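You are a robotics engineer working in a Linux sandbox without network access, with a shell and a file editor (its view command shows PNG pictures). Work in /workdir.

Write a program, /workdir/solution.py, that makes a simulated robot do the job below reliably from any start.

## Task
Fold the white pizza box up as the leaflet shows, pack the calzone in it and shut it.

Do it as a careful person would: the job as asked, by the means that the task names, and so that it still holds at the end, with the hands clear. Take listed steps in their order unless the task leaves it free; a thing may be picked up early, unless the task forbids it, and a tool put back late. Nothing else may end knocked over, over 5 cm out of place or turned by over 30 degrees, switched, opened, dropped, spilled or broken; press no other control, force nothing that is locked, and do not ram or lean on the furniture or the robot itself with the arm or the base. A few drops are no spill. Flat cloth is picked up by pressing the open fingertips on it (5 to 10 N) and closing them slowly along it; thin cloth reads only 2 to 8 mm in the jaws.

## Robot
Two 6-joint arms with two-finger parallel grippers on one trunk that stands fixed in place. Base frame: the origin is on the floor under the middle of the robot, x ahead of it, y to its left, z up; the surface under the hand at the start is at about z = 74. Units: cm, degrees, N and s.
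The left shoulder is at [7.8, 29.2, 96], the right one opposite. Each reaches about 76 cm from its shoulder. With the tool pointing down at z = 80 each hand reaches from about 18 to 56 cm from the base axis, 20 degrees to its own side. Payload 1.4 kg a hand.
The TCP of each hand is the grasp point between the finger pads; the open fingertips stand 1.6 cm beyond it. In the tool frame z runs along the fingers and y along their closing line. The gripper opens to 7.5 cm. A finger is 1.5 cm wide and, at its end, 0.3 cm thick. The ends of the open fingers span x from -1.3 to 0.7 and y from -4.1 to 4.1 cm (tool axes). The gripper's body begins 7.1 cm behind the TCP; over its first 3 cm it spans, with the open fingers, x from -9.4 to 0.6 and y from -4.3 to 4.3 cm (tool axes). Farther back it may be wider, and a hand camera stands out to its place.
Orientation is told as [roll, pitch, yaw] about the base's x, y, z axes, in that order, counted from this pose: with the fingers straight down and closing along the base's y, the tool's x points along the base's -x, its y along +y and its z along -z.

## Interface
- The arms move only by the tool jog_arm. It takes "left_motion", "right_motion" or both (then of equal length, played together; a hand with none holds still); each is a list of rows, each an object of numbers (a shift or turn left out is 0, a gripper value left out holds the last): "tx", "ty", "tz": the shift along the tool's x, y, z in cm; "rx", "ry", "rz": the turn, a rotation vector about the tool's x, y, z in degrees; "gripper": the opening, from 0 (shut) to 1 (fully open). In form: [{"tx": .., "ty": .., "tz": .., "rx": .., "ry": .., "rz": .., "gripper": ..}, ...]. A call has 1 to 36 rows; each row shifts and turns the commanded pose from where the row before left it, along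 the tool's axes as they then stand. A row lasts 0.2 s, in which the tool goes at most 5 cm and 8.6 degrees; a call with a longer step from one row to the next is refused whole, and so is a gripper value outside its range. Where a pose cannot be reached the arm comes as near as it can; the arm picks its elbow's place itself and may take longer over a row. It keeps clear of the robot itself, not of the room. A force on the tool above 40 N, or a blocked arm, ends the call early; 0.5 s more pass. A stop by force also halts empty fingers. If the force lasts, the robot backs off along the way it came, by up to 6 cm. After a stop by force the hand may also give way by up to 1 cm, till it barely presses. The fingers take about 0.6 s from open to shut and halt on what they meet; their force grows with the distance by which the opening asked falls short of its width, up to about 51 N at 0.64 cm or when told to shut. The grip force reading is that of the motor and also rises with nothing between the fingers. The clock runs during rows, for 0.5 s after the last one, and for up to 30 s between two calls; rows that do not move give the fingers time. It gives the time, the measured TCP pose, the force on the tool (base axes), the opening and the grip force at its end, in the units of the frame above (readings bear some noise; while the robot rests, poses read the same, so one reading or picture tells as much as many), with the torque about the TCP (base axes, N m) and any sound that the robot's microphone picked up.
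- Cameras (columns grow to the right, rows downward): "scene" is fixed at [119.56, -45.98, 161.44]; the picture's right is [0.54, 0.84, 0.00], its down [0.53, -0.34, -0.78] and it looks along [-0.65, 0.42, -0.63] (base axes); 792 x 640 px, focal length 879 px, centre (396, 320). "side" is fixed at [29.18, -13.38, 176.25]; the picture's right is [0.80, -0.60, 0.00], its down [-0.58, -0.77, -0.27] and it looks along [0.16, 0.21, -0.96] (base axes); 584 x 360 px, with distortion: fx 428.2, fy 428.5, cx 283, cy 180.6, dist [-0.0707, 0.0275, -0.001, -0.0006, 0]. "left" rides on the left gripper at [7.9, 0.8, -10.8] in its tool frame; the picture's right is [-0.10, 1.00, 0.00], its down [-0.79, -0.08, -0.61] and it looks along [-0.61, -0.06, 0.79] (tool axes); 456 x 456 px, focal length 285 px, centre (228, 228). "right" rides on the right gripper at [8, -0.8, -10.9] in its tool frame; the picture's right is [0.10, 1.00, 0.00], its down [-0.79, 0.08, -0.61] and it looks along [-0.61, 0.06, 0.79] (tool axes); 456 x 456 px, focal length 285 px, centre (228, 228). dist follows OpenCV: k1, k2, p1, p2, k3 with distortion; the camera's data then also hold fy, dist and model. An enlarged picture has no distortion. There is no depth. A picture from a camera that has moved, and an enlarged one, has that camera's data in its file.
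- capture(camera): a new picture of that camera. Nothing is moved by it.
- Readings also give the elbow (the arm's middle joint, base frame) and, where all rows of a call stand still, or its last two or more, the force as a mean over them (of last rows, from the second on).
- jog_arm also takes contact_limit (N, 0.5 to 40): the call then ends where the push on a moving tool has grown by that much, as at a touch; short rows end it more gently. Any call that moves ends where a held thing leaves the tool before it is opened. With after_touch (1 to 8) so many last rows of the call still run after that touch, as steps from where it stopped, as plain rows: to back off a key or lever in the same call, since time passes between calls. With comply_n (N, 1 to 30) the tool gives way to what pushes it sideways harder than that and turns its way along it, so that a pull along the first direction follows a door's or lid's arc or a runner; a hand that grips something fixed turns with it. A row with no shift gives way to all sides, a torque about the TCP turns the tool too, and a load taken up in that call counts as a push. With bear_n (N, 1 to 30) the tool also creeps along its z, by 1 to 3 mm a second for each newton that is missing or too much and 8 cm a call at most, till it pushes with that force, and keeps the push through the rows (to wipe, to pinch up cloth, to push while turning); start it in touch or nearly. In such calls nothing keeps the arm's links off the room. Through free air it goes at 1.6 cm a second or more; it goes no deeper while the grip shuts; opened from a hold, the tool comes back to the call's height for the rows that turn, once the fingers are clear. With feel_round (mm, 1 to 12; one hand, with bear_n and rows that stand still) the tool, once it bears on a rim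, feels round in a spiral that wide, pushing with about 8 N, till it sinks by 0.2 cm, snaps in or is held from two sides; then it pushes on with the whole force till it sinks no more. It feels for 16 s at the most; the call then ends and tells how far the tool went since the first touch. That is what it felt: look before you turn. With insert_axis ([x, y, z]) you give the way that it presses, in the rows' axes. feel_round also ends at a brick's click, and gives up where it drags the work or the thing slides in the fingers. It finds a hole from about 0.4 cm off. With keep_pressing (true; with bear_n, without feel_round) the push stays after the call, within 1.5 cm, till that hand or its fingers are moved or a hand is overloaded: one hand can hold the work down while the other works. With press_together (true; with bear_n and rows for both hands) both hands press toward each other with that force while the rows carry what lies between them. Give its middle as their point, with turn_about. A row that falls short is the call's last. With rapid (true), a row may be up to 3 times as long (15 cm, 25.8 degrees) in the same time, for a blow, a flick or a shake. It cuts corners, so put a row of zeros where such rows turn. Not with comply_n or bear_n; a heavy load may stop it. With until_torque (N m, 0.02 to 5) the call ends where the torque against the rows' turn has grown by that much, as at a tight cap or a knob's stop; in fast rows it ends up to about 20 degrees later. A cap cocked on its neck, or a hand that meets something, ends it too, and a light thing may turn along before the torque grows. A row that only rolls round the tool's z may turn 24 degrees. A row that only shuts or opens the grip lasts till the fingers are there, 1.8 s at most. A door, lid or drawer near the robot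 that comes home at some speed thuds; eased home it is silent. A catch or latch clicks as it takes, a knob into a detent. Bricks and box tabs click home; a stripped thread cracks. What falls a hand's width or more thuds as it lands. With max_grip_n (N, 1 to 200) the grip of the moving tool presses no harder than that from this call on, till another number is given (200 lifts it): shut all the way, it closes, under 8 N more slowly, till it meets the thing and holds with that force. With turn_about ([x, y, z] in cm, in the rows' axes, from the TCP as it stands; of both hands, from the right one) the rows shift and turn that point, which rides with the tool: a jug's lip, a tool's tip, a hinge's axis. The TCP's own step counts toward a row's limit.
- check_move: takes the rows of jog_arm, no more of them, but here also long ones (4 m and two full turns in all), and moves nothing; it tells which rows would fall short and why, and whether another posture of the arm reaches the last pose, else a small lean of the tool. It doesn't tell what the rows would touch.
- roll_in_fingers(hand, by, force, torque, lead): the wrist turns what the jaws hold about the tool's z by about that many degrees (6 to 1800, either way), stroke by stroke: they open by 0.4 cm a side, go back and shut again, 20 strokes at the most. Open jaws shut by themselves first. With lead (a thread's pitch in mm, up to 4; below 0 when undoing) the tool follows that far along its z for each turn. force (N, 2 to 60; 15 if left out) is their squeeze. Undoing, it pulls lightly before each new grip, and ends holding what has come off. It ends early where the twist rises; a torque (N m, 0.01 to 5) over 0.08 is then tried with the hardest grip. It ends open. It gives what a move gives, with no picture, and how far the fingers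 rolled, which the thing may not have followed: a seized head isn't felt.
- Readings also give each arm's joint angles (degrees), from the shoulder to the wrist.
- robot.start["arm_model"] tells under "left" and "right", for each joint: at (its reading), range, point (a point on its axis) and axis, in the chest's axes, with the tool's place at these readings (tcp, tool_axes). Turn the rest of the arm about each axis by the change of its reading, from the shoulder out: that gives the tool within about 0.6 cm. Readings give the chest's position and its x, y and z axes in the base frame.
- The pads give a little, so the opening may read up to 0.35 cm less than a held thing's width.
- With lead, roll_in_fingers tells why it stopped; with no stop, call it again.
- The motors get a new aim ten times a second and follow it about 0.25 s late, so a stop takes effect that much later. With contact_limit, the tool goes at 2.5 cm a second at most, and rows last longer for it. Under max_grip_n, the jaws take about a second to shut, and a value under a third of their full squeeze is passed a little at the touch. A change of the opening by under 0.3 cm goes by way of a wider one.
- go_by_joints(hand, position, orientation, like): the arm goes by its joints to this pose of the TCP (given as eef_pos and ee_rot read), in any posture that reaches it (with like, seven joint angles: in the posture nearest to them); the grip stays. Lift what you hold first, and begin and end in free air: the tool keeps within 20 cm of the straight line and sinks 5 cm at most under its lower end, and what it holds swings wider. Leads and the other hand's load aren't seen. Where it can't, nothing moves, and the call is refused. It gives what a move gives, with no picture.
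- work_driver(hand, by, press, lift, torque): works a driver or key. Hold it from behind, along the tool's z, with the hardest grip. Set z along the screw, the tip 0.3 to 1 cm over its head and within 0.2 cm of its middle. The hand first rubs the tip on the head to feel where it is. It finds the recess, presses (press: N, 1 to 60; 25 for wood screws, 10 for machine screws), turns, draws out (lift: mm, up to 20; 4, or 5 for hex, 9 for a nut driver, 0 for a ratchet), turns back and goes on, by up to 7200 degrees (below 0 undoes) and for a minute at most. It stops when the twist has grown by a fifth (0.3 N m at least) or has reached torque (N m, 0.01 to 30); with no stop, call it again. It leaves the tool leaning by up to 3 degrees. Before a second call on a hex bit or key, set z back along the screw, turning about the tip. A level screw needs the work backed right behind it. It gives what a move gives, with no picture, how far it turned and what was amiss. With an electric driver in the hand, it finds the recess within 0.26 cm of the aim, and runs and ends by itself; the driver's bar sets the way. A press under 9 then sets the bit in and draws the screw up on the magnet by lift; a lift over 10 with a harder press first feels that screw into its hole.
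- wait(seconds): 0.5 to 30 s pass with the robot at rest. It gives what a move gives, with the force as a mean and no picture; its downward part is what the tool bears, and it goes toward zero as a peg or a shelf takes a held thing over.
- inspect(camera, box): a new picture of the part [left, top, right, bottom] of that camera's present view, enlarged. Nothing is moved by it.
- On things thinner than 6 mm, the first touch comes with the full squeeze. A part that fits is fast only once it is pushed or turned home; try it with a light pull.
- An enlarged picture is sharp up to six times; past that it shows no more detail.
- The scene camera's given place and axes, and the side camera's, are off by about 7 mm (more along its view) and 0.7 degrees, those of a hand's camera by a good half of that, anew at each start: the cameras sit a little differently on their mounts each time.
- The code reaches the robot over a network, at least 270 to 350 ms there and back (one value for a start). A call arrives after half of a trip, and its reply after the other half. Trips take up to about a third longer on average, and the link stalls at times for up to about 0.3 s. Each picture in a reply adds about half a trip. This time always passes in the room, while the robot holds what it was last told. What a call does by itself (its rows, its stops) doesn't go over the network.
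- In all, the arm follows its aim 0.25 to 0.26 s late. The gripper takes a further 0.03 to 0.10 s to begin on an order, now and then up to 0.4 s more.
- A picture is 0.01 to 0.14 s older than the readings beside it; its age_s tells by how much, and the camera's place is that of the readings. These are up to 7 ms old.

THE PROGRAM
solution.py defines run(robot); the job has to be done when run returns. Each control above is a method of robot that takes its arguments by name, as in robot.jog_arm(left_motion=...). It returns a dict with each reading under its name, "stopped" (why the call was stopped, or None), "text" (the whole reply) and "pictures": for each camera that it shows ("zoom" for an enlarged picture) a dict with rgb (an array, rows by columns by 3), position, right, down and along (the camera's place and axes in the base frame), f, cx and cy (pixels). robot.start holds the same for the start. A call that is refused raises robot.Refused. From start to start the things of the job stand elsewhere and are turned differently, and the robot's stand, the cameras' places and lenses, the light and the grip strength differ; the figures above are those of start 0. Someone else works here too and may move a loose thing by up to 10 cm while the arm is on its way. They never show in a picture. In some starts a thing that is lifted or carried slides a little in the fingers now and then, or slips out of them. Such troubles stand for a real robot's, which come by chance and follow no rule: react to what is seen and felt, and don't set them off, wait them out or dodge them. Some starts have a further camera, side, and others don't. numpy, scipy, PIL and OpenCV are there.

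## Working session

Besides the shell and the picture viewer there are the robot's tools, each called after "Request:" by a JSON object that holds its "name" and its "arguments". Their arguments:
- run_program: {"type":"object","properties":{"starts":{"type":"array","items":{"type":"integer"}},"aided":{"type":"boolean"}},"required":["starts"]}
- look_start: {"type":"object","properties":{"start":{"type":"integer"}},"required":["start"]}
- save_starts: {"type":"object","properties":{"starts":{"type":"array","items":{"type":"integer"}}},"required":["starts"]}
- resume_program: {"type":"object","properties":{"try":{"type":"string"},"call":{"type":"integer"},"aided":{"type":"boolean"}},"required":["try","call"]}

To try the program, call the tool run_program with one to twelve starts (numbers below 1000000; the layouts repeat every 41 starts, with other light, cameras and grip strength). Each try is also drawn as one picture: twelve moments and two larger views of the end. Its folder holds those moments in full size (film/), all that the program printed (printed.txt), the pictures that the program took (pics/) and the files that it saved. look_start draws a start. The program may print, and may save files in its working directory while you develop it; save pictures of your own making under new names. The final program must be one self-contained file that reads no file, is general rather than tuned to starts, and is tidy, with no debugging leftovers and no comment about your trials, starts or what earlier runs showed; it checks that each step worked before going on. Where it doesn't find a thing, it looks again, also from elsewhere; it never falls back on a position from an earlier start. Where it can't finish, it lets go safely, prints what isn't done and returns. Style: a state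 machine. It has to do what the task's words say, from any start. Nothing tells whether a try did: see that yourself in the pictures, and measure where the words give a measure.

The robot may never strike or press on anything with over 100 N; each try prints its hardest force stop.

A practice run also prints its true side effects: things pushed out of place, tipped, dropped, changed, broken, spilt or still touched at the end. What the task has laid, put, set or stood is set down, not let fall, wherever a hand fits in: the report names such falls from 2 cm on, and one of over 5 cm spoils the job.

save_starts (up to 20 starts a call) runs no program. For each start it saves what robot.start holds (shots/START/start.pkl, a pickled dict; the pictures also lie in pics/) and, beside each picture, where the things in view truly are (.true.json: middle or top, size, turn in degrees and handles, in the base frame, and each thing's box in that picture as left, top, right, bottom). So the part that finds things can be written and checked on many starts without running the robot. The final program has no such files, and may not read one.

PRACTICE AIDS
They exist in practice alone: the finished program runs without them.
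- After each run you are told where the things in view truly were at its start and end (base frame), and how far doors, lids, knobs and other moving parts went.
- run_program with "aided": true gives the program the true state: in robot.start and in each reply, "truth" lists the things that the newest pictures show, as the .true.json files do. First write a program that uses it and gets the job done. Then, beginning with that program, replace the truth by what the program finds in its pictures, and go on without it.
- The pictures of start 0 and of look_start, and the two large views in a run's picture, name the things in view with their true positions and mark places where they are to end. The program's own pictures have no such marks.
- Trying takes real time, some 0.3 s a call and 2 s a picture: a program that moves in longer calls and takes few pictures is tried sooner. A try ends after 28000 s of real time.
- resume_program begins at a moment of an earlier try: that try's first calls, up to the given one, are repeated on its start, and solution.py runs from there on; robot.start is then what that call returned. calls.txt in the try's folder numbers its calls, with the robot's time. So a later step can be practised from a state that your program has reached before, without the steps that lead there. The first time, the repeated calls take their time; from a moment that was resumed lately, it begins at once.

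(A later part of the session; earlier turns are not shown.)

```bash
cd /workdir && cat src/g_folds.py
```

```text
# ---------------------------------------------------------------- strokes on the card

HEEL_TILT = 26


def ray(out, fold, degrees):
    """The way that a panel points from its crease when it is folded so far."""
    degrees = np.asarray(degrees, float)[..., None]
    return out * cos(degrees) + fold * sin(degrees)


def pinch_ways(box, name, lean, places=(0, -3, 3)):
    """One fingertip presses on the card while the other pinches a flat panel's edge up, which breaks its crease."""
    hinge, out, _ = box.crease(name)
    along = np.cross(out, Z)
    rolls = np.array([-3, -3, -3, -3, 0, 15, 30, 45, 45, 45, 0])
    rises = np.array([HOVER, 2, 0, 0, 0, 0, 0, 0, 0.5, 2.5, HOVER])
    forces = -Z * np.array([0, 0, 0, 18, 18, 18, 18, 18, 0, 0, 0])[:, None]
    tips, axes, cost = [], [], []
    for place, tilt, flip in itertools.product(places, range(-40, 41, 10), (1, -1)):
        upright = tool(leaning(along, tilt), out * flip)
        middle = hinge + along * place + out * (width(name) + 0.6 - JAWS / 2) + Z * 0.75 * abs(sin(tilt))
        inner = middle - out * JAWS / 2 + Z * CARD / 2
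        rolled = turn(along, np.maximum(rolls, 0) * (rises < HOVER))
        tips.append(inner + apply(rolled, middle - inner) + Z * rises[:, None] + out * np.r_[[0] * 9, 1, 2][:, None])
        axes.append(turn(along, rolls) @ upright)
        cost.append(((abs(tilt) - lean) / 14) ** 2 + (place / 5) ** 2)
    return Ways(np.array(tips), np.array(axes), np.full(len(rolls), JAWS), forces, np.array(cost))


def sweep_ways(box, name, top, most_lap, push=5, places=(0, -3, 3)):
    """Shut fingers take the raised edge of a panel up on their flank, and then over its crease with their tip."""
    hinge, out, _ = box.crease(name)
    edge, begin = width(name), box.angles[name]
    axes = attitudes((15, 25, 35, 45, 55))
    wedge = overhang(axes, -out)
    axes, wedge = axes[wedge > 0], wedge[wedge > 0]
    angles = np.r_[[begin] * 4, np.arange(begin, top - 8, 13), min(top, 171)]
    rays, normals = ray(out, Z, angles), ray(out, Z, angles + 90)
    flank = np.maximum(angles, 90 - wedge[:, None])
    facing = ray(out, Z, flank + 90)
    lap = np.clip(edge * sin(begin) - 0.45 - bulge(axes, -Z), 0.3, most_lap)[:, None] + 0 * angles
    tips = hinge + rays * edge - ray(out, Z, flank) * lap[..., None] - normals * CARD / 2
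    tips = tips - facing * bulge(axes[:, None], facing)[..., None]
    tips[:, :4] += out * np.array([1.8, 1.8, 1.3, 0.3])[:, None] + Z * np.array([HOVER - 1, 2, 0, 0])[:, None]
    forces = normals * np.interp(angles, (begin, begin + 20), (1, push))[:, None]
    forces = (forces - rays * np.interp(angles, (35, 80), (2.0, 0))[:, None]) * (np.arange(len(angles)) > 3)[:, None]
    tips = tips + (np.cross(out, Z) * np.array(places)[:, None])[:, None, None]
    cost = ((wedge - 10) / 15) ** 2 + (lean_of(axes) / 45) ** 2 + (np.array(places)[:, None] / 5) ** 2
    return Ways(tips.reshape(-1, len(forces), 3), np.tile(axes, (len(places), 1, 1))[:, None], np.zeros(len(forces)),
                forces, cost.ravel())


def ear_ways(box, name, top=158, push=2.0):
    """A fingertip leans the side wall out, so that the ear will not dig in, and takes the ear round low down."""
    side = PANELS[name].parent
    hinge, out, fold = box.folded({side: min(box.angles[side], 79)}).crease(name)
    up = np.cross(out, fold) * np.sign(np.cross(out, fold)[2])
    angles = np.r_[[min(box.angles[name], 60)] * 3, np.linspace(min(box.angles[name], 60), top, 11), top, top]
    backs = np.r_[2.2, 2.2, 1.6, [0] * 11, 1.5, 2.5]
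    normals, rays = ray(out, fold, angles + 90), ray(out, fold, angles)
    contact = hinge + rays * 4.4 + up * 1.5
    contact[:, 2] = TABLE + np.maximum(contact[:, 2] - TABLE - 0.3, 1.2) + np.r_[HOVER, 2.5, [0] * 12, 0.5, HOVER - 1]
    base = attitudes((0, 15, 30, 45), 8, 12)[:, None]
    wanted = np.interp(angles, (60, 100, 130), (-18, -12, 0))
    tilt = np.zeros((len(base), len(angles)))
    spindles = np.cross(-up, normals)
    for _ in range(4):
        axes = Rotation.from_rotvec(np.radians(tilt)[..., None].reshape(-1, 1) * np.tile(spindles, (len(base), 1)))
        axes = axes.as_matrix().reshape(tilt.shape + (3, 3)) @ base
        tilt = np.maximum(tilt + wanted - overhang(axes, normals), 0)
    behind = CARD / 2 + backs + bulge(axes, normals) + 3.8 * np.tan(np.radians(np.maximum(-overhang(axes, normals), 0)))
    tips = contact - normals * behind[..., None] + Z * bulge(axes, -Z)[..., None]
    forces = normals * push * (backs == 0)[:, None]
    cost = (lean_of(axes).max(1) / 40) ** 2 + (tilt.max(1) / 40) ** 2
    cost += (np.minimum(overhang(axes, normals), 0) ** 2).mean(1) / 12 ** 2
    foot, outward, _ = box.crease(side)
    spread = foot + out * 5.5 + np.r_[Z * np.array([[HOVER], [3.7]]) - outward * 2.6, [ray(outward, Z, 68) * 4, Z * HOVER - outward]]
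    spread = spread - outward * (bulge(axes[:, -1:], outward)[..., None] + CARD / 2) * np.array([0, 0, 1, 1])[:, None]
    return Ways(np.concatenate([spread, tips], 1), np.concatenate([axes[:, [-1] * 4], axes], 1), np.zeros(len(angles) + 4),
                np.r_[outward * np.array([0, 0, 1.5, 0])[:, None], forces], cost)


def inner_edge(box, wall, top, inner):
    """The middle of the inner wall's edge, with the three front creases folded so far."""
    axes, shift = box.folded({'front wall': wall, 'wall top': top, 'inner wall': inner}).frame('inner wall')
    return shift + axes @ [0, -20.37, -CARD / 2]


def raise_ways(box, places=(0, -3, 3)):
    """Shut fingers wedge in deep under the inner wall and lift the front wall by it."""
    wall, top, inner = (box.angles[name] for name in FRONT)
    stages = [(wall, top, inner)] * 4 + [(wall, top + 5, max(inner + 5, 39 - top))]
    stages += [(angle, top + 10, max(inner + 10, np.interp(angle, (0, 22), (34, 50)) - top))
               for angle in (6, 13, 22, 35, 50, 65, 80, 92) if angle > wall + 3]
    walls, slopes = np.array(stages)[:, 0], np.sum(stages, 1)
    axes = attitudes((15, 25, 35, 45, 55))
    wedge = overhang(axes, box.v)
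    axes, wedge = axes[wedge > 8], wedge[wedge > 8]
    flank = np.maximum(slopes, 90 - wedge[:, None])
    facing = ray(-box.v, Z, flank + 90)
    edges = np.array([inner_edge(box, *stage) for stage in stages])
    lap = (edges[:, 2] - TABLE - 0.5 - bulge(axes, -Z)[:, None]) / sin(np.minimum(flank, 90))
    tips = edges - ray(-box.v, Z, flank) * np.minimum(lap, 4.0)[..., None]
    tips -= facing * bulge(axes[:, None], facing)[..., None]
    tips[:, :4] += -box.v * np.array([1.8, 1.8, 1.3, 0.3])[:, None] + Z * np.array([HOVER, 2, 0, 0])[:, None]
    forces = ray(-box.v, Z, walls + 110) * np.interp(walls, (0, 13), (2, 4.5))[:, None]
    forces[:5] = 0
    tips = tips + (box.u * np.array(places)[:, None])[:, None, None]
    cost = ((wedge - 22) / 15) ** 2 + (lean_of(axes) / 45) ** 2 + (np.array(places)[:, None] / 5) ** 2
    return Ways(tips.reshape(-1, len(forces), 3), np.tile(axes, (len(places), 1, 1))[:, None], np.zeros(len(forces)),
                forces, cost.ravel())


# The leading fingertip's v and height, the lean of the tool, the opening, and the push inward and downward.
ROLL = [(-9.0, 7.8, 26, 4.1, 1.5, 0), (-7.0, 7.6, 26, 4.1, 2, 0), (-6.0, 6.3, 26, 4.5, 3, 3), (-5.6, 5.3, 18, 4.0, 3, 3),
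        (-6.0, 4.2, 10, 3.4, 3, 3), (-6.8, 3.2, 4, 2.5, 3, 3), (-7.7, 2.5, 0, 1.5, 3, 3), (-8.3, 2.2, 0, 0, 2, 2),
        (-8.7, 2.0, 0, 0, 0, 10)]
# If the inner wall hangs over already, the trailing finger pushes the front wall upright first.
OVERHUNG = [(-9.8, 13.5, 28, 7, 0, 0), (-9.8, 10, 28, 7, 0, 0), (-9.6, 7.4, 28, 7, 0, 0), (-8.0, 7.3, 28, 7, 1, 0),
            (-5.6, 7.3, 28, 7, 3, 0), (-3.5, 7.4, 28, 7, 3, 0), (-5.6, 6.1, 26, 4.9, 3, 2)]


def roll_ways(box, wider):
    """One finger rolls the inner wall over the ears and down; then the other closes in on the front wall.

    The hand works near one end of the wall and is tilted, so that its heel comes down on the other end at last.
    """
    flank = max(box.angles['front wall'] + box.bend, 80)
    touch = inner_edge(box, *(box.angles[name] for name in FRONT)) - ray(-box.v, Z, flank) * 2.3
    clear = touch - ray(-box.v, Z, flank + 90) * 2.2
    rows = [((point - box.middle) @ box.v, point[2] - TABLE, *ROLL[0][2:4], 0, 0)
            for point in (clear + Z * 5, clear + Z * 2, clear, touch)] + ROLL
    vs, heights, leans, gaps, inward, downward = np.transpose(OVERHUNG + ROLL[3:] if box.bend > 75 else rows)
    closing, gaps = ray(box.v, Z, leans), gaps + wider * ((downward > 0) & (gaps > 0))
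    tips = box.at(0, vs, heights) - closing * gaps[:, None] / 2
    return Ways(np.array([tips + box.u * 5 * s for s in (1, -1)]),
                np.array([tool(leaning(box.v, leans), -closing * s) @ turn(Y, HEEL_TILT) for s in (1, -1)]),
                gaps, box.v * inward[:, None] - Z * downward[:, None], np.zeros(2))


def spots_on(box, us, vs, best, more=()):
    us, vs = np.array(list(itertools.product(us, vs)) + list(more)).T
    return pin_ways(box.at(us, vs, CARD), (np.hypot(us - best[0], vs - best[1]) / 8) ** 2)


def middle_of(box):
    return box.at(np.array([-5, 5]), 0)


def pinch(box, name, lean):
    hinge, out, _ = box.crease(name)
    ways = pinch_ways(box, name, lean)
    ways = clear_of(ways, [box.blocks(carried_by(name))] * len(ways.gaps), 0.8)
    return Stroke(box, ways, None, carried_by(name), (), hinge + out * np.array([[-2], [width(name) + 1]]))


def side_sweep(box, name, top, lap):
    s = PANELS[name].out[0]
    return Stroke(box, sweep_ways(box, name, top, lap), spots_on(box, [s, -s, -3 * s], [-5, 0, 5], (-2 * s, 0)),
                  carried_by(name), (), middle_of(box))


def ear_sweep(box, name):
    side = PANELS[name].parent
    s, e = PANELS[side].out[0], PANELS[name].out[1]
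    pins = spots_on(box, [-4.5, 0, 4.5], [-5 * e, 0, 4 * e], (0, 0), [(-4 * s, 12 * e), (-4, -12 * e), (4, -12 * e)])
    return Stroke(box, ear_ways(box, name), pins, carried_by(side), (), middle_of(box))


def front_pins(box):
    return spots_on(box, [-4, 0, 4], [1, 3, 5], (0, 2))


def front_raise(box):
    touched = FRONT + ['left front ear', 'right front ear']
    return Stroke(box, raise_ways(box), front_pins(box), touched, (), middle_of(box))


def front_roll(box, wider=0.0):
    touched = FRONT + ['left front ear', 'right front ear', 'left side', 'right side']
    borne = np.array([np.r_[middle_of(box), [box.at(-6 * s, -7)]] for s in (1, -1)])
    return Stroke(box, roll_ways(box, wider), front_pins(box), touched, (), borne)


def uprighting(box, name):
    return Stroke(box, carry_ways([box], name, 102), None, carried_by(name), (), middle_of(box))


def lid_sweep(box, name, top, lap):
    out = PANELS[name].out
    middle = PANELS[name].hinge - out * 9.5
    spots = [(middle + out * a + np.cross(out, Z) * b)[:2] for a in (-3, 0, 1.5) for b in (-4, 0, 4)]
    pins = spots_on(box, [], [], middle[:2], spots)
    return Stroke(box, sweep_ways(box, name, top, lap), pins, [name], (), box.at(*np.array([middle, PANELS[name].hinge]).T))


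def lid_stages(box, slopes):
    """The box with its lid at these slopes: the back wall rises first, then the lid's own crease gives."""
    wall, lid = box.angles['back wall'], box.angles['lid']
    return [box.folded({'back wall': min(slope - lid, 90), 'lid': max(lid, slope - 90)})
            for slope in np.maximum(slopes, wall + lid)]


def hoist_ways(box, top=58):
    """The jaws take a standing wing and lift the lid by it; the wing turns between the pads."""
    slopes = np.maximum(np.r_[0, 0, 0, np.linspace(0, top, 7)[1:], top, top], box.slope)
    stages = lid_stages(box, slopes)
    gaps = np.r_[3, 3, [0] * 7, 2.5, 2.5]
    tips, axes, cost = [], [], []
    for side, far, first, last, flip in itertools.product(SIDES, (21.5, 24), range(-40, 21, 15), range(-20, 31, 10), (1, -1)):
        frames = [stage.frame(f'{side} lid wing') for stage in stages]
        poses = np.array([tool(leaning(box.v, lean), normal[:, 2] * flip) for lean, (normal, _) in
                          zip(np.interp(slopes, (0, top), (first, last)), frames)])
        way = np.array([shift + normal @ [10.2 * SIDES[side], far, 0] for normal, shift in frames])
        way[0] += Z * (HOVER - 1)
        way[-1] -= poses[-1][:, 2] * 4
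        tips.append(way)
        axes.append(poses)
        cost.append((first / 35) ** 2 + (last / 60) ** 2)
    ways = Ways(np.array(tips), np.array(axes), gaps, np.zeros((len(slopes), 3)), np.array(cost))
    return clear_of(ways, [stage.blocks(['left lid wing', 'right lid wing']) for stage in stages], 0)


# The slope of the lid, the force that holds it down, the angle of its flap, the force that holds that in, and
# how far the fingertip reaches down past the flap's edge.
TUCK = np.array([(155, 1.2, 0, 0, 1.7), (155, 1.2, 0, 0.5, 1.7), (155, 1.5, 75, 2, 1.7), (155, 2, 88, 3, 1.7),
                 (155, 2.5, 100, 3.5, 1.7), (155, 3, 111, 4, 1.7), (158, 3, 110, 4, 1.4), (161, 3, 110, 4, 1.2),
                 (164, 3, 109, 4, 1), (167, 5, 0, 4, 0), (171, 6, 0, 3, 0), (174, 6, 0, 0, 0), (178, 6, 0, 0, 0),
                 (180, 6, 0, 0, 0)])
BENT, TUCKED = 9, 11


def push_ways(box):
    """Shut fingers come from behind the lid and push it shut, with their flank on its edge and then with their tip."""
    begin = box.slope
    slopes = np.r_[[begin] * 3, np.arange(begin, TUCK[0, 0] - 4, 10), TUCK[:1, 0], TUCK[:, 0]]
    edges = np.array([shift + axes @ [0, 31.79, -CARD / 2] for axes, shift in
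                      (stage.frame('lid') for stage in lid_stages(box, slopes))])
    axes = attitudes((15, 25, 35, 45, 55))
    wedge = overhang(axes, -box.v)
    axes, wedge = axes[wedge > 10], wedge[wedge > 10]
    flank = np.maximum(slopes, 90 - wedge[:, None])
    facing = ray(box.v, Z, flank + 90)
    tips = edges - ray(box.v, Z, flank) * np.minimum(edges[:, 2:] - TABLE - 1.2, 3.5)
    tips -= facing * bulge(axes[:, None], facing)[..., None]
    behind = np.maximum((box.outline('lid flap') @ box.v).max() + 2.2 - tips[:, 0] @ box.v, 3)
    tips[:, :3] += box.v * (behind[:, None] * [1, 1, 0] + [0.5, 0, 1.2])[..., None] + Z * np.array([8, 0, 0])[:, None]
    forces = ray(box.v, Z, slopes + 90) * np.r_[0, 0, 0, 0, [1.2] * (len(slopes) - len(TUCK) - 4), TUCK[:, 1]][:, None]
    cost = ((wedge - 30) / 25) ** 2 + (lean_of(axes) / 45) ** 2
    return clear_of(Ways(tips, axes[:, None], np.zeros(len(forces)), forces, cost), [box.blocks()] * 2)


def tuck_ways(box):
    """Shut fingertips back the front wall while the lid comes over; then they are a shoehorn for its flap.

    They move along with the flap's edge, which would stick on their flank rather than slide.
    """
    slopes, _, angles, pushes, laps = TUCK[:BENT].T
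    axes = attitudes((15, 25, 35, 45), 12, 18)
    wedge = overhang(axes, box.v)
    axes, wedge = axes[(wedge > 5) & (wedge < 28)], wedge[(wedge > 5) & (wedge < 28)]
    stages = [stage.folded({'lid flap': max(angle, box.angles['lid flap'])}) for stage, angle in zip(lid_stages(box, slopes), angles)]
    edges = np.array([shift + turned @ [0, 36.25, -CARD / 2] for turned, shift in (stage.frame('lid flap') for stage in stages)])
    tips = edges + (box.v * np.tan(np.radians(wedge))[:, None, None] - Z) * laps[:, None]
    tips[:, 0] -= box.v * 1.5
    backing = box.at(0, np.array([-13.5, -12.3, -9.9, -9.4, -11.5]), [10.5, 3.2, 3.2, 3.2, 6.5]) + 0 * tips[:, :1]
    leaving = tips[:, -1:] - axes[:, None, :, 2] * np.array([0, 0.4, 2, 4, 6])[:, None]
    tips = np.concatenate([backing, tips, leaving], 1) - box.v * bulge(axes, box.v)[:, None, None]
    forces = ray(box.v, Z, 15) * np.r_[[0] * 5, TUCK[:, 3]][:, None]
    cost = ((wedge - 14) / 12) ** 2 + (lean_of(axes) / 45) ** 2 + 2.5 * (axes[..., 0] @ box.v) ** 2
    coming = [block for stage in lid_stages(box, np.linspace(105, slopes[0], 8)) for block in stage.blocks(firm_of(['lid']))]
    return clear_of(Ways(tips, axes[:, None], np.zeros(len(forces)), forces, cost), [[]] * 3 + [coming], 0.8)


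def hoist(box):
    return Stroke(box, hoist_ways(box), spots_on(box, [-4, 0, 4], [-4, -1, 2], (0, -1)), carried_by('lid'), (),
                  middle_of(box), lid_stages(box, [65])[0].blocks())


def shut(box):
    return Stroke(box, push_ways(box), tuck_ways(box), carried_by('lid'), (), middle_of(box),
                  box.blocks(FRONT))


def press(box):
    """Shut fingers come down on the lid and take it all the way shut."""
    ways = pin_ways(box.at(np.array([0, -3, 3]), -5.5, 5.6), (0, 0.3, 0.3))
    rise = 14.6 * sin(min(box.slope, 180))
    ways = ways._replace(tips=ways.tips[:, -1:] + Z * np.array([rise + 5, rise + 2, rise / 2, 0])[:, None],
                         forces=-Z * np.array([0, 0, 4, 10])[:, None])
    return Stroke(box, ways, None, NAMES, box.blocks(), middle_of(box))


BOARD = 1.2
# Where the calzone lies: the middle of its underside, and the bearing of its length.
Lie = namedtuple('Lie', 'foot yaw')


def calzone_block(calzone):
    return Block(calzone.foot + Z * 1.5, turn(Z, calzone.yaw), np.array([6.2, 2.8, 1.5]))


def drag_ways(way):
    """Open fingertips press on the serving board, beside the calzone, and take it through these places."""
    x, y, heading, tilt = np.array(list(itertools.product(
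        np.arange(-8, 8.1, 0.8), np.arange(-4.2, 4.3, 0.7), range(0, 360, 15), range(-40, 41, 10)))).T
    spots = np.c_[x, y, 0 * x]
    ends = spots + level(heading) * np.array([2.9, -2.9])[:, None, None]
    spare = np.minimum(((10, 6) - np.abs(ends[..., :2])).min(-1), 2.8 * (np.hypot(ends[..., 0] / 6.2, ends[..., 1] / 2.8) - 1)).min(0)
    spots, heading, tilt, spare = (part[spare > 1.5] for part in (spots, heading, tilt, spare))
    stops = np.r_[way[[0] * 3], way, way[[-1] * 2]]
    turns = turn(Z, stops[:, 2])
    axes = turns @ tool(leaning(level(heading + 90), tilt), level(heading))[:, None]
    heights = TABLE + BOARD + np.r_[HOVER, 3, [0] * (len(way) + 2), HOVER] + 0.75 * np.abs(sin(tilt))[:, None]
    tips = stops * [1, 1, 0] + apply(turns, spots[:, None]) + Z * heights[..., None]
    forces = -Z * 12 * np.r_[0, 0, 0, [1] * len(way), 0, 0][:, None]
    ways = Ways(tips, axes, np.full(len(stops), 5.5), forces, (tilt / 35) ** 2 + np.maximum(2.3 - spare, 0))
    return clear_of(ways, [[calzone_block(Lie(np.r_[way[0, :2], TABLE + BOARD], way[0, 2]))]] * 3, 0)


def pick_ways(calzone):
    """The jaws come down on both long sides of the calzone, and lift it."""
    choices = np.array(list(itertools.product((0, -1.5, 1.5), (0, -12, 12, -24, 24), range(-60, 61, 10), range(-24, 25, 6), (0, 180))))
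    place, skew, tilt, lean, flip = choices.T
    axes = turn(Z, calzone.yaw + skew) @ turn(X, lean) @ turn(Y, tilt) @ turn(Z, flip) @ DOWN
    low = 0.35 + JAWS / 2 * np.abs(axes[:, 2, 1]) + 0.75 * np.abs(axes[:, 2, 0])
    tips = calzone.foot + level(calzone.yaw) * place[:, None] + Z * low[:, None] + axes[..., 2] * [0.8, 0.8, 0]
    back = unit(Z - axes[..., 2])
    tips = np.stack([tips + back * 7.5, tips + back * 3, tips, tips + back * 8 + Z * 3], 1)
    cost = (place / 1.2) ** 2 + (skew / 14) ** 2 + (tilt / 45) ** 2 + (lean / 9) ** 2
    return Ways(tips, axes[:, None], np.full(4, JAWS), np.zeros((4, 3)), cost)


def put_ways(box, grip, calzone):
    """The calzone, which lay there when it was gripped so, goes down on the base in any direction."""
    rolls = turn(Z, np.arange(0, 360, 10))
    spots = box.at(0, np.array([0, -1.2, 1.2]), CARD)
    tips = spots[:, None] + apply(rolls, grip.tip - calzone.foot)
    tips = tips[:, :, None] + Z * np.array([13.5, 2, 0, 0, 9.5])[:, None]
    axes = np.tile(rolls @ grip.axes, (len(spots), 1, 1))[:, None]
    return Ways(tips.reshape(-1, 5, 3), axes, np.array([5.5, 5.5, 5.5, JAWS, JAWS]), np.zeros((5, 3)),
                np.repeat([0, 0.5, 0.5], len(rolls)))
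```

```bash
cd /workdir && cat src/f_work.py; cat dev.py batch.py mkb.py ed.py fn.sh
```

```text
# ---------------------------------------------------------------- working with one hand while the other holds

PIN_FORCE = 16.0
SLIDE_FORCE = 9.0
HOVER = 8.5
EASY, HARD = 5.5, 13
PARKING = np.array([(swing, -22, 100, 70, 90, 0) for swing in (0, 20, 40, 60, 80)], float)
# The box before a stroke, the ways to do it, the ways to hold the card down meanwhile, the panels that the
# fingers may touch, the room that those sweep, and the points under which the table has to be.
Stroke = namedtuple('Stroke', 'box ways pins touched swept borne near', defaults=[()])


def pin_ways(spots, costs):
    """Shut fingers come down on one of some spots of the card and press on it."""
    axes = attitudes((0, 20, 40), 8, 6)
    tips = spots[:, None] + Z * bulge(axes, -Z)[:, None]
    tips = tips[:, :, None] + Z * np.array([HOVER, 3, 0, 0])[:, None]
    cost = np.asarray(costs)[:, None] + (lean_of(axes) / 35) ** 2
    return Ways(tips.reshape(-1, 4, 3), np.tile(axes, (len(spots), 1, 1))[:, None], np.zeros(4),
                -Z * np.array([0, 0, 0, PIN_FORCE])[:, None], cost.ravel())


def carry_ways(road, name, angle):
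    """The jaws take a standing wall, hold it at an angle and draw the box along a road by it."""
    heights = np.r_[HOVER - 2.5, 0, 0, [0.4] * (len(road) - 1), 0, 0, HOVER - 2.5][:, None]
    gaps = np.r_[4, 4, [0] * (len(road) + 1), 3, 3]
    places, tilts, flips = np.array(list(itertools.product((0, -3.5, 3.5), range(-40, 41, 10), (1, -1)))).T[..., None]
    stops = [box.folded({name: angle}) for box in road[:1] * 2 + road + road[-1:] * 3]
    axes, shifts = (np.array(part) for part in zip(*(box.frame(name) for box in stops)))
    hinge, out = PANELS[name].hinge, PANELS[name].out
    along = np.cross(out, Z)
    tips = shifts + apply(axes, (hinge + out * 2.6 + along * places)[:, None]) + Z * heights
    axes = axes @ tool(along * sin(tilts) - out * cos(tilts), Z * flips)[:, None]
    return Ways(tips, axes, gaps, np.zeros((len(stops), 3)), ((places / 5) ** 2 + (tilts / 35) ** 2)[:, 0])


class Bench:
    """Both arms at work on the box, among the things that are to stay as they are."""

    def __init__(self, hands):
        self.hands, self.arms = hands, hands.arms
        self.box = self.leaflet = self.board = self.home = self.edge = self.pin = None
        self.contents, self.strokes = [], Counter()
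        self.setbacks, self.random = 0, np.random.default_rng(0)

    def whims(self, count):
        """Random costs that make the choices differ after a setback."""
        return 0.7 * self.setbacks * self.random.random(count)

    @property
    def things(self):
        return leaflet_blocks(self.leaflet) + board_blocks(self.board)

    @property
    def displacement(self):
        """How far the serving board is from where it stood before it was slid aside."""
        return 0 if self.home is None else np.linalg.norm((self.board - self.home)[:2])

    def travel(self, hand, end, gap, grip=FULL_GRIP, polite=True, load=0.0):
        """Take a hand, and a load of some size, to a posture; the other makes way if it has to and can."""
        hands, arm, other = self.hands, self.arms[hand], OTHER[hand]
        card = [block._replace(half=block.half + load) for block in self.box.blocks()]

        def find(margin):
            return route(arm, hands.joints(hand), end, gap, self.things, card, hands.shells(other), margin)

        stops = find(3.0)
        if stops is None and polite and not (self.pin and self.pin.hand == other):
            self.park(other, arm.shells(np.linspace(hands.joints(hand), end, 6), gap), False)
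            stops = find(3.0)
        stops = stops or find(1.5) or find(0.3)
        if stops is None:
            raise Trouble(f'no clear way for the {hand} arm')
        path, last = [], hands.joints(hand)
        for stop in stops:
            count = int(np.abs(stop - last).max() / 3) + 2
            path += [Pose(*arm.pose(q), gap, NO_FORCE) for q in np.linspace(last, stop, count)[1:]]
            last = stop
        hands.settle(hand)
        hands.move(hand, thinned(path), 4.5, max_grip_n=grip)
        hands.settle(hand)

    def park(self, hand, shells, polite=True):
        """Draw an arm up and back, well clear of these shells of the other."""
        if self.pin and self.pin.hand == hand:
            self.unpin()
        arm, gap = self.arms[hand], self.hands.goal[hand].gap
        places = PARKING * [1 if hand == 'left' else -1, 1, 1, 1, 1, 1]
        room = np.minimum(arm_gap(arm.shells(places, gap)[:, None], shells).min(1) - 6,
                          clearance(arm.balls(places, gap), self.things, self.box.blocks()))
        place = places[np.argmax(np.minimum(room, 3) - np.abs(places[:, 0]) / 60)]
        if np.abs(self.hands.joints(hand) - place).max() > 8:
            self.travel(hand, place, gap, polite=polite)

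    def approach(self, plan):
        self.travel(plan.hand, plan.q[0], plan.path[0].gap)

    def on_table(self, points):
        """How far points lie inside the table's near edge."""
        return points @ self.edge[0] - self.edge[1]

    def roads(self):
        return Roads(self.box, self.leaflet, self.board, self.on_table)

    def choose(self, stroke):
        """The cost of a stroke, the best plan for it, and that for the hand that holds the card down."""
        best, card = (np.inf, None, None), stroke.box.blocks(stroke.touched)
        borne = self.on_table(stroke.borne).min(-1) > 1
        if not borne.any():
            return best
        ways = stroke.ways._replace(cost=np.where(borne, stroke.ways.cost + self.whims(len(stroke.ways.cost)), np.inf))
        if stroke.pins:
            tipping = (self.on_table(stroke.pins.tips[:, -1]) < 2) & (stroke.pins.forces[-1, 2] < 0)
            holds = stroke.pins._replace(cost=np.where(tipping, np.inf, stroke.pins.cost))
        for hand in HANDS:
            works = feasible(self.arms[hand], ways, self.things, card, stroke.swept, 30)
            if works and works[0].cost < best[0]:
                choice = (works[0].cost, works[0], None)
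                if stroke.pins:
                    pins = feasible(self.arms[OTHER[hand]], holds, self.things, stroke.near or stroke.box.blocks(), most=600)
                    moments = np.arange(len(stroke.pins.gaps) - len(stroke.ways.gaps), len(stroke.pins.gaps))
                    choice = best_pair(works, pins, np.maximum(moments, 3))
                best = min(best, choice, key=lambda choice: choice[0])
        return best

    def better_place(self, rate):
        """The best place for the box, by rate(box, limit) and the effort to take it there; None if it may stay."""
        best, goal = rate(self.box, np.inf), None
        if best < EASY:
            return None
        roads = self.roads()
        efforts = roads.efforts + self.whims(len(roads.efforts)) + np.maximum(-roads.room, 0) * 2 + 1
        tried = np.where(roads.efforts > 0, roads.apart(self.box), 0)
        for spacing in (0.75, 0.4):
            for k in np.argsort(efforts):
                if efforts[k] + 1 >= best:
                    break
                if tried[k] >= spacing:
                    tried = np.minimum(tried, roads.apart(roads.box(k)))
                    cost = rate(roads.box(k), best - efforts[k]) + efforts[k]
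                    if cost < best:
                        best, goal = cost, roads.box(k)
            if best > HARD and self.aside() is not None:
                raise Cramped('the serving board is in the way')
            if np.isfinite(best):
                return goal
        raise Trouble('there is no place for the box where the arms reach it')

    def rate(self, strokes, box, limit):
        """The cost of the hardest of these strokes on a box, as far as it is under the limit.

        Once it is packed, the box has to keep out of the serving board's way home.
        """
        if self.contents and self.home is not None and not self.board_passes(self.home, box.folded(SHUT)):
            return np.inf
        worst = 0
        for stroke in strokes:
            worst = max(worst, self.choose(stroke(box))[0])
            if worst >= limit:
                break
        return worst

    def carry_plans(self, road):
        """A plan for one hand to draw the box along a road by a standing wall."""
        plans = []
        for name in ('left side', 'right side', 'front wall'):
            if abs(self.box.angles[name] - 90) < 24:
                eared = all(self.box.angles[ear] > 60 for ear in carried_by(name)[1:])
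                ways = carry_ways(road, name, 89 if self.box.latched else 95 if eared else 84)
                ways = ways._replace(cost=ways.cost + self.whims(len(ways.cost)))
                plans += [plan for hand in HANDS for plan in feasible(self.arms[hand], ways, self.things, [])
                          if clears(plan, road[:1] * 2 + road[-1:] * 2, [name, 'wall top', 'inner wall'])]
        return sorted(plans, key=lambda plan: plan.cost)[:1]

    def make_way(self, plan):
        """Park the other arm if it is near the path of this plan."""
        if arm_gap(plan.shells, self.hands.shells(OTHER[plan.hand])).min() < 7:
            self.park(OTHER[plan.hand], plan.shells)

    def slide_plans(self, road):
        """Plans for both hands to press on the card, well apart, and take it along a road."""
        stops = road[:1] * 3 + road + road[-1:] * 2
        heights = np.r_[HOVER, 3, [0] * (len(road) + 2), HOVER]
        forces = -Z * SLIDE_FORCE * np.r_[0, 0, 0, [1] * len(road), 0, 0][:, None]
        axes = attitudes((0, 20, 40), 8, 6)
        spots = np.array(list(itertools.product((-4.5, 0, 4.5), (-5, 0, 5))) + [
            (u, v) for v, name in ((-12, 'front wall'), (12, 'back wall')) for u in (-4, 4)
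            if abs(self.box.angles[name]) < 4])
        tracks = np.stack([box.at(*spots.T, CARD) for box in stops], 1)
        tracks = tracks[self.on_table(tracks).min(1) > 2]
        tips = (tracks + Z * heights[:, None])[:, None] + Z * bulge(axes, -Z)[:, None, None]
        ways = Ways(tips.reshape(-1, len(stops), 3), np.tile(axes, (len(tracks), 1, 1))[:, None], np.zeros(len(stops)),
                    forces, np.tile((lean_of(axes) / 35) ** 2, len(tracks)))
        plans = [[with_strain(plan) for plan in feasible(self.arms[hand], ways, self.things, [], most=150) if clears(plan, stops)]
                 for hand in HANDS]
        if not all(plans):
            return None
        left, right = (np.array([plan.balls[2, 0] for plan in side]) for side in plans)
        apart = np.linalg.norm(left[:, None] - right, axis=-1)
        cost, *pair = best_pair(*plans, np.arange(len(stops)), np.where(apart > 9, np.maximum(4 - apart / 4, 0) ** 2, np.inf))
        return pair if np.isfinite(cost) else None

    def board_passes(self, goal, box):
        """Whether the serving board can be slid straight to a place, past a box."""
        way = way_to(self.board, goal)
        rims = np.c_[way[:, :2], [TABLE] * len(way)][:, None] + (BOARD_SHAPE.points - Z) @ inverse(turn(Z, way[:, 2]))
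        room = np.min([self.on_table(rims), block_gap(rims, leaflet_blocks(self.leaflet) + box.blocks()),
                       floor_gap(rims, BEAM)], (0, 2))
        return room.min() >= min(room[0], 2)

    def drag_plans(self, goal):
        """Plans to slide the serving board to a place; the best comes first."""
        if not self.board_passes(goal, self.box):
            return []
        ways = drag_ways(way_to(self.board, goal))
        ways = ways._replace(cost=ways.cost + self.whims(len(ways.cost)))
        plans = [plan for arm in self.arms.values()
                 for plan in feasible(arm, ways, leaflet_blocks(self.leaflet), self.box.blocks(), most=20)]
        return sorted(map(with_strain, plans), key=lambda plan: plan.cost)

    def aside(self):
        """A place for the serving board that is out of the box's way but within easy reach, or None."""
        if self.strokes['board'] > 2 or self.displacement > 8:
            return None
        shifts = np.array([level(heading) * length for heading in range(0, 360, 20) for length in (12, 16, 20, 24)])
        gains = sum(np.linalg.norm((self.board + shifts - place)[:, :2], axis=1) - np.linalg.norm((self.board - place)[:2])
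                    for place in (self.box.middle, self.leaflet))
        for shift in shifts[np.argsort(-gains)][:(gains > 16).sum()]:
            goal = self.board + shift
            for plan in self.drag_plans(goal)[:1]:
                picks = feasible(plan.arm, pick_ways(Lie(np.r_[goal[:2], TABLE + BOARD], goal[2])), [], [], most=1)
                if picks and max(plan.cost, picks[0].cost) < 3:
                    return goal
        return None

    def unpin(self):
        if self.pin:
            pin, self.pin = self.pin, None
            if arm_gap(pin.shells, self.hands.shells(OTHER[pin.hand])).min() < ARM_ROOM:
                self.pin = pin
                self.park(OTHER[pin.hand], pin.shells)
                self.pin = None
            self.hands.play({pin.hand: pin.path[2::-1]})
            self.hands.settle(pin.hand)


def clears(plan, stops, touched=()):
    """Whether an arm that moves with the box from stop to stop is clear of its other panels, at both ends."""
    return all((block_gap(plan.balls[k], stops[k].blocks(touched)) - RADII).min() > 0.2 for k in (1, -2))


def with_drag(path):
    """A path for sliding, with the force that the table's friction takes."""
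    return [pose._replace(force=pose.force - unit(pose.tip - last.tip) * 0.5 * pose.force[2])
            for last, pose in zip(path, path[1:])]


def with_strain(plan):
    """A plan for sliding, with the cost of the strain that friction puts on the joints."""
    forces = [pose.force for pose in with_drag(plan.path[3:-2])]
    plan.cost += 0.4 * max(np.abs(plan.arm.strain(plan.q[4:-2], forces)).max() - 5, 0) ** 2
    return plan


def way_to(board, goal):
    """The serving board's places on its way to a goal."""
    return np.linspace(board, np.r_[goal[:2], board[2] + wrap(goal[2] - board[2], 180)], 7)


def thinned(path):
    """Every pose of a dense path that a row at full speed would end on."""
    kept = [path[0]]
    for pose, after in zip(path[1:], path[2:]):
        if Hands.rows_for(kept[-1], after, 4.5) > 1:
            kept.append(pose)
    return kept + path[-1:]
import os
os.environ['OMP_NUM_THREADS']=os.environ['OPENBLAS_NUM_THREADS']='1'
import builtins, pickle, time, traceback, glob
from core import *
import core
cv2.setNumThreads(1)
np.set_printoptions(suppress=True,precision=2,linewidth=200)
def print(*a):
    with open('log.txt','a') as f: builtins.print(*a,file=f)
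core.print=print
def short(k): return ''.join(w[0] for w in k.split())
def vec(v,n=1): return '('+' '.join(f'{x:.{n}f}' for x in v)+')'
class Spy:
    def __init__(s,robot): s.r=robot; s.start=robot.start; s.Refused=robot.Refused; s.truth={}; s.n=0; s.pics=0; s.take(robot.start)
    def take(s,r):
        for t in r.get('truth') or []: s.truth[t['name'].replace('white pizza box ','').replace('white pizza ','')]=t
    def __getattr__(s,k):
        if k.startswith('__'): raise AttributeError(k)
        def f(**a):
            r=getattr(s.r,k)(**a); s.n+=1; s.take(r); s.pics+=len(r.get('pictures') or {})
            extra=[l[:200] for l in r['text'].split('\n') if l and not l.startswith(('time','left_','right_','chest','stops so far')) and 'joints allow' not in l]
            if extra and k in('jog_arm','wait'): print('  !!',s.n,extra)
            return r
        return f
class Stop(Exception): pass
class Dev(Job):
    FIX=False; STOP=None; LIMIT=3400; TROUBLES=99; SHARE=9
    def __init__(s,robot,start=None):
        s.spy=Spy(robot)
        if start: s.spy.start=start
        else: pickle.dump({k:({c:{**p,'rgb':np.zeros(p['rgb'].shape[:2]+(0,),np.uint8)} for c,p in v.items()} if k=='pictures' else v) for k,v in robot.start.items()},open('start.pkl','wb'))
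        super().__init__(s.spy); s.gauge=np.zeros(3); s.taken=[]; s.t0=time.process_time(); s.shown={}; s.count=Counter()
        view_of=s.eyes.view_of
        def noted(camera,picture,blocks):
            v=view_of(camera,picture,blocks); s.taken.append(dict(camera=camera,pic=s.spy.pics,reply={k:x for k,x in s.hands.reply.items() if k.endswith(('angles','width'))},blocks=blocks)); return v
        s.eyes.view_of=noted
        for name in STATES: setattr(s,name,s.wrapped(name,getattr(s,name)))
    KEEP=('home','box','leaflet','board','edge','strokes','contents','gauge','interrupted')
    def wrapped(s,name,f):
        def g():
            if name!='recover' and s.edge is not None:
                s.dump('state',dict(call=s.spy.n,state=name,errors=s.eyes.errors,aim=s.hands.aim,goal=s.hands.goal,**{k:getattr(s,k) for k in s.KEEP}))
            s.count[name]+=1
            if name==s.STOP or s.hands.reply['time']>s.LIMIT or s.count['recover']>s.TROUBLES or s.count[name]>STATES[name][1]*s.SHARE+1: raise Stop
            if (name,s.spy.n)!=getattr(s,'last',None): print(f"#{s.spy.n} t{s.hands.reply['time']:.0f} cpu{time.process_time()-s.t0:.0f} {name.upper()}")
            r=f()
            if name in('survey','calibrate') and s.box is not None:
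                t=s.true(); print('  ',r,'box',vec(numbers_of(s.box)[:3]),'leaf',s.leaflet,'board',s.board,'edge',s.edge and (round(bearing(s.edge[0])),round(s.edge[1],1)))
                s.dump('views',dict(kind=name,taken=s.taken,true=t and numbers_of(t))); s.taken=[]
                if t and name=='calibrate':
                    s.gauge=numbers_of(s.box)[:3]-numbers_of(t)[:3]; print('   gauge',s.gauge)
                if name=='calibrate':
                    for c,e in s.eyes.errors.items(): print('   ',c,vec(e))
            return r
        return g
    def dump(s,file,x):
        with open(file+'.pkl','ab') as f: pickle.dump(x,f)
    def true(s):
        t=s.spy.truth
        if 'box' not in t: return None
        b=t['box']; yaw=b['yaw']
        if 'front wall' in t and 'back wall' in t and abs(b['tilt'])<3:
            y=bearing(np.array(t['back wall']['pivot'])-t['front wall']['pivot'])-90
            if abs(wrap(y-yaw))<1: yaw=y
        return Box(b['centre'],yaw,{k:v['now'] for k,v in t.items() if 'now' in v})
    def report(s,kind,expected,loose,extra=''):
        t=s.true(); n=len(s.taken)
        s.dump('views',dict(kind=kind,call=s.spy.n,taken=s.taken,expected=numbers_of(expected),loose=loose,got=numbers_of(s.box),true=t and numbers_of(t),gauge=s.gauge,errors=s.eyes.errors)); s.taken=[]
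        A=(t or s.box).angles; line=f'   {kind} {n}v'; bad=False
        if t:
            d=numbers_of(s.box)-numbers_of(t); d[:3]-=s.gauge; d[2]=wrap(d[2]); e=dict(zip(NAMES[1:],d[3:])); e['inner wall']+=e.pop('wall top')
            bad=np.abs(d[:2]).max()>1 or abs(d[2])>3 or max(map(abs,e.values()))>10
            line+=f' err{vec(d[:3])}'*bool(np.abs(d[:2]).max()>.25 or abs(d[2])>.8)+''.join(f' E{short(k)}{v:+.0f}' for k,v in e.items() if abs(v)>3.5)+' BAD'*bool(bad)+f" tilt{s.spy.truth['box']['tilt']}"*(s.spy.truth['box']['tilt']>1)
        if kind=='look':
            line+=f' box{vec(numbers_of(s.box)[:3])} '+' '.join(f'{short(k)}={v:.0f}' for k,v in A.items() if abs(v-s.shown.get(k,0))>2.5 or k in loose); s.shown={k:v if abs(v-s.shown.get(k,0))>2.5 or k in loose else s.shown.get(k,0) for k,v in A.items()}
        print(line+extra)
        if bad and s.FIX: s.box=box_from(numbers_of(t)+np.r_[s.gauge,np.zeros(14)])
    def look(s,expected,loose=()):
        try: super().look(expected,loose)
        finally: s.report('look',expected,loose)
    def aim(s,plan,ways):
        was=s.box; path=None
        try: path=super().aim(plan,ways); return path
        finally: s.report('aim',was,(),f' {plan.hand[0]} c{plan.cost:.1f} z{vec(plan.path[1].axes[:,2]@was.axes)}'+(f' d{vec(path[1].tip-plan.path[1].tip)}' if path else ''))
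    def better_place(s,rate):
        t=time.process_time(); r=super().better_place(rate)
        if r: print(f"   goal {vec(numbers_of(r)[:3])} {time.process_time()-t:.0f}s")
        return r
    def carry(s,p): print('   carry'); super().carry(p)
    def see_board(s,*a):
        r=super().see_board(*a); print('   board',r,s.board,s.spy.truth.get('calzone',{}).get('centre')); return r
    def drag(s,g): print('   drag',g); super().drag(g)
    def slide(s,p): print('   slide'); super().slide(p)
    def see_calzone(s,views,near,span):
        c=super().see_calzone(views,near,span); t=s.spy.truth.get('calzone')
        s.dump('views',dict(kind='calzone',call=s.spy.n,taken=s.taken,near=near,span=span,true=t,errors=s.eyes.errors)); s.taken=[]
        print('   calzone',c and vec(np.r_[c.foot,c.yaw]),t and (t['centre'],t['yaw'])); return c
    def go(s,state='survey'):
        try: s.run(state)
        except Stop: print('STOPPED')
        except Exception: print(traceback.format_exc())
        print(f"END t{s.hands.reply['time']:.0f} cpu{time.process_time()-s.t0:.0f} calls {s.spy.n} pics {s.spy.pics}")
def records(file):
    with open(file,'rb') as f:
        while True:
            try: yield pickle.load(f)
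            except EOFError: return
def resumed(robot,folder,call,cls=Dev):
    folder=glob.glob(f'/workdir/runs/{folder}*')[0]; st=pickle.load(open(folder+'/start.pkl','rb')); pickle.dump(st,open('start.pkl','wb'))
    r=[r for r in records(folder+'/state.pkl') if r['call']==call][0]
    s=cls(robot,st); s.spy.n=call; s.hands.note(robot.start if 'left_joint angles' in robot.start else s.spy.wait(seconds=.5))
    for k in s.KEEP: setattr(s,k,r.get(k))
    s.eyes.errors=r['errors']; s.hands.aim=r['aim']; s.hands.goal=r['goal']
    if '094_' in folder: s.eyes.errors=pickle.load(open(f'/tmp/err{folder[-3:]}.pkl','rb')); s.box=Box(s.box.middle[:2]-s.gauge[:2],s.box.yaw-s.gauge[2],s.box.angles); s.gauge=s.gauge*0
    s.eyes.relax([])
    if '094_' in folder: [s.hands.settle(h) for h in HANDS]
    return s,r['state']
def traced(s,states,quiet=()):
    """Write the hands' places, and the true angles, after each move of a stroke."""
    hands=s.hands; play=hands.play; s.on=False
    def g(paths,*a,**k):
        r=play(paths,*a,**k); names=[f.name for f in traceback.extract_stack()]
        if 'travel' in names or 'lookout' in names or 'unpin' in names: return r
        state=[n for n in names if n in STATES or n in('break_crease','slide','carry','sweep','pick_up','drag')][-1]
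        seen=state in states
        if seen and (state!='break_crease' or k.get('max_grip_n')==14 or a==(1.0,)): s.spy.capture(camera='scene' if state!='break_crease' else list(paths)[0])
        t=s.true() or s.box; loc=lambda x:vec((x-s.box.middle)@s.box.axes)
        line=f"{s.spy.n} {state}"
        for h in paths:
            p=paths[h][-1]; line+=f" {h[0]} goal{loc(p.tip)} lag{vec((p.tip-hands.pose(h)[0])@s.box.axes)} rot{vec(to_vector(p.axes@hands.pose(h)[1].T)@s.box.axes,0)} f{vec(hands.goal[h].force@s.box.axes,0)} w{hands.opening(h):.2f}"
        if seen:
            line+=' |'+''.join(f' {short(k)}{v:.0f}' for k,v in t.angles.items() if abs(v-s.traced.get(k,0))>1.5); s.traced.update({k:v for k,v in t.angles.items() if abs(v-s.traced.get(k,0))>1.5})
            line+=f" b{vec(np.r_[((t.middle+np.r_[s.gauge[:2],0]-s.box.middle)@s.box.axes)[:2],wrap(t.yaw+s.gauge[2]-s.box.yaw)])}"+f" tilt{s.spy.truth['box']['tilt']}"*(s.spy.truth['box']['tilt']>0.5)
            c=s.spy.truth.get('calzone')
            if state in('pack','pick_up','drag') and c: line+=f" cz{c['centre']} {c['yaw']} tip{vec(hands.pose(list(paths)[0])[0])}"
        with open('trace.txt','a') as f: builtins.print(line,r or '',file=f)
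        return r
    s.traced={}; hands.play=g
import sys; sys.path.insert(0,'/workdir')
from dev import *
def run(robot):
    d=Dev(robot); d.LIMIT=2700; d.TROUBLES=6; d.SHARE=.7; traced(d,['pick_up','drag']); d.go()
dev=open('dev.py').read().replace('from core import *\nimport core\n','').replace('core.print=print\n','')
head,rest=dev.split('import builtins',1)
head+="import sys, types\n__name__='core'\nsys.modules['core']=types.ModuleType('core')\n"
open('solution.py','w').write(head+open('core.py').read()+"\nsys.modules['core'].__dict__.update(globals())\nfor _c in list(globals().values()):\n    if isinstance(_c,type) and _c.__module__=='<run_path>': _c.__module__='core'\nimport builtins"+rest+open('batch.py').read().split('from dev import *')[1])
def sub(file,old,new,count=1):
    file=file if '/' in file else 'src/'+file.replace('.py','')+'.py'
    s=open(file).read(); assert old in s,(file,old[:60]); open(file,'w').write(s.replace(old,new,count))
def cut(file,a,b,new):
    file=file if '/' in file else 'src/'+file.replace('.py','')+'.py'
    s=open(file).read(); i=s.index(a); j=s.index(b,i) if b else len(s); open(file,'w').write(s[:i]+new+s[j:])
f () 
{ 
    sed -e 's/; the commanded pose is now the measured one//' -e 's/ cpu[0-9]*//' $1 | tr '\n' ' ' | sed -e 's/ #/\n#/g' -e 's/  */ /g' | cut -c1-${2:-330}
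}
g () { f $1 ${2:-420} | sed -e 's/ aim [0-9]v/ a/g' -e 's/ z([^)]*)//g' -e 's/ d([^)]*)//g' -e 's/ err([^)]*)\( [lr] c\)/\1/g' -e 's/look \([0-9]\)v/L\1/g' -e 's/ box(/ (/g' | grep -v '^#[0-9]* t[0-9]* [A-Z_]* *$'; }
```

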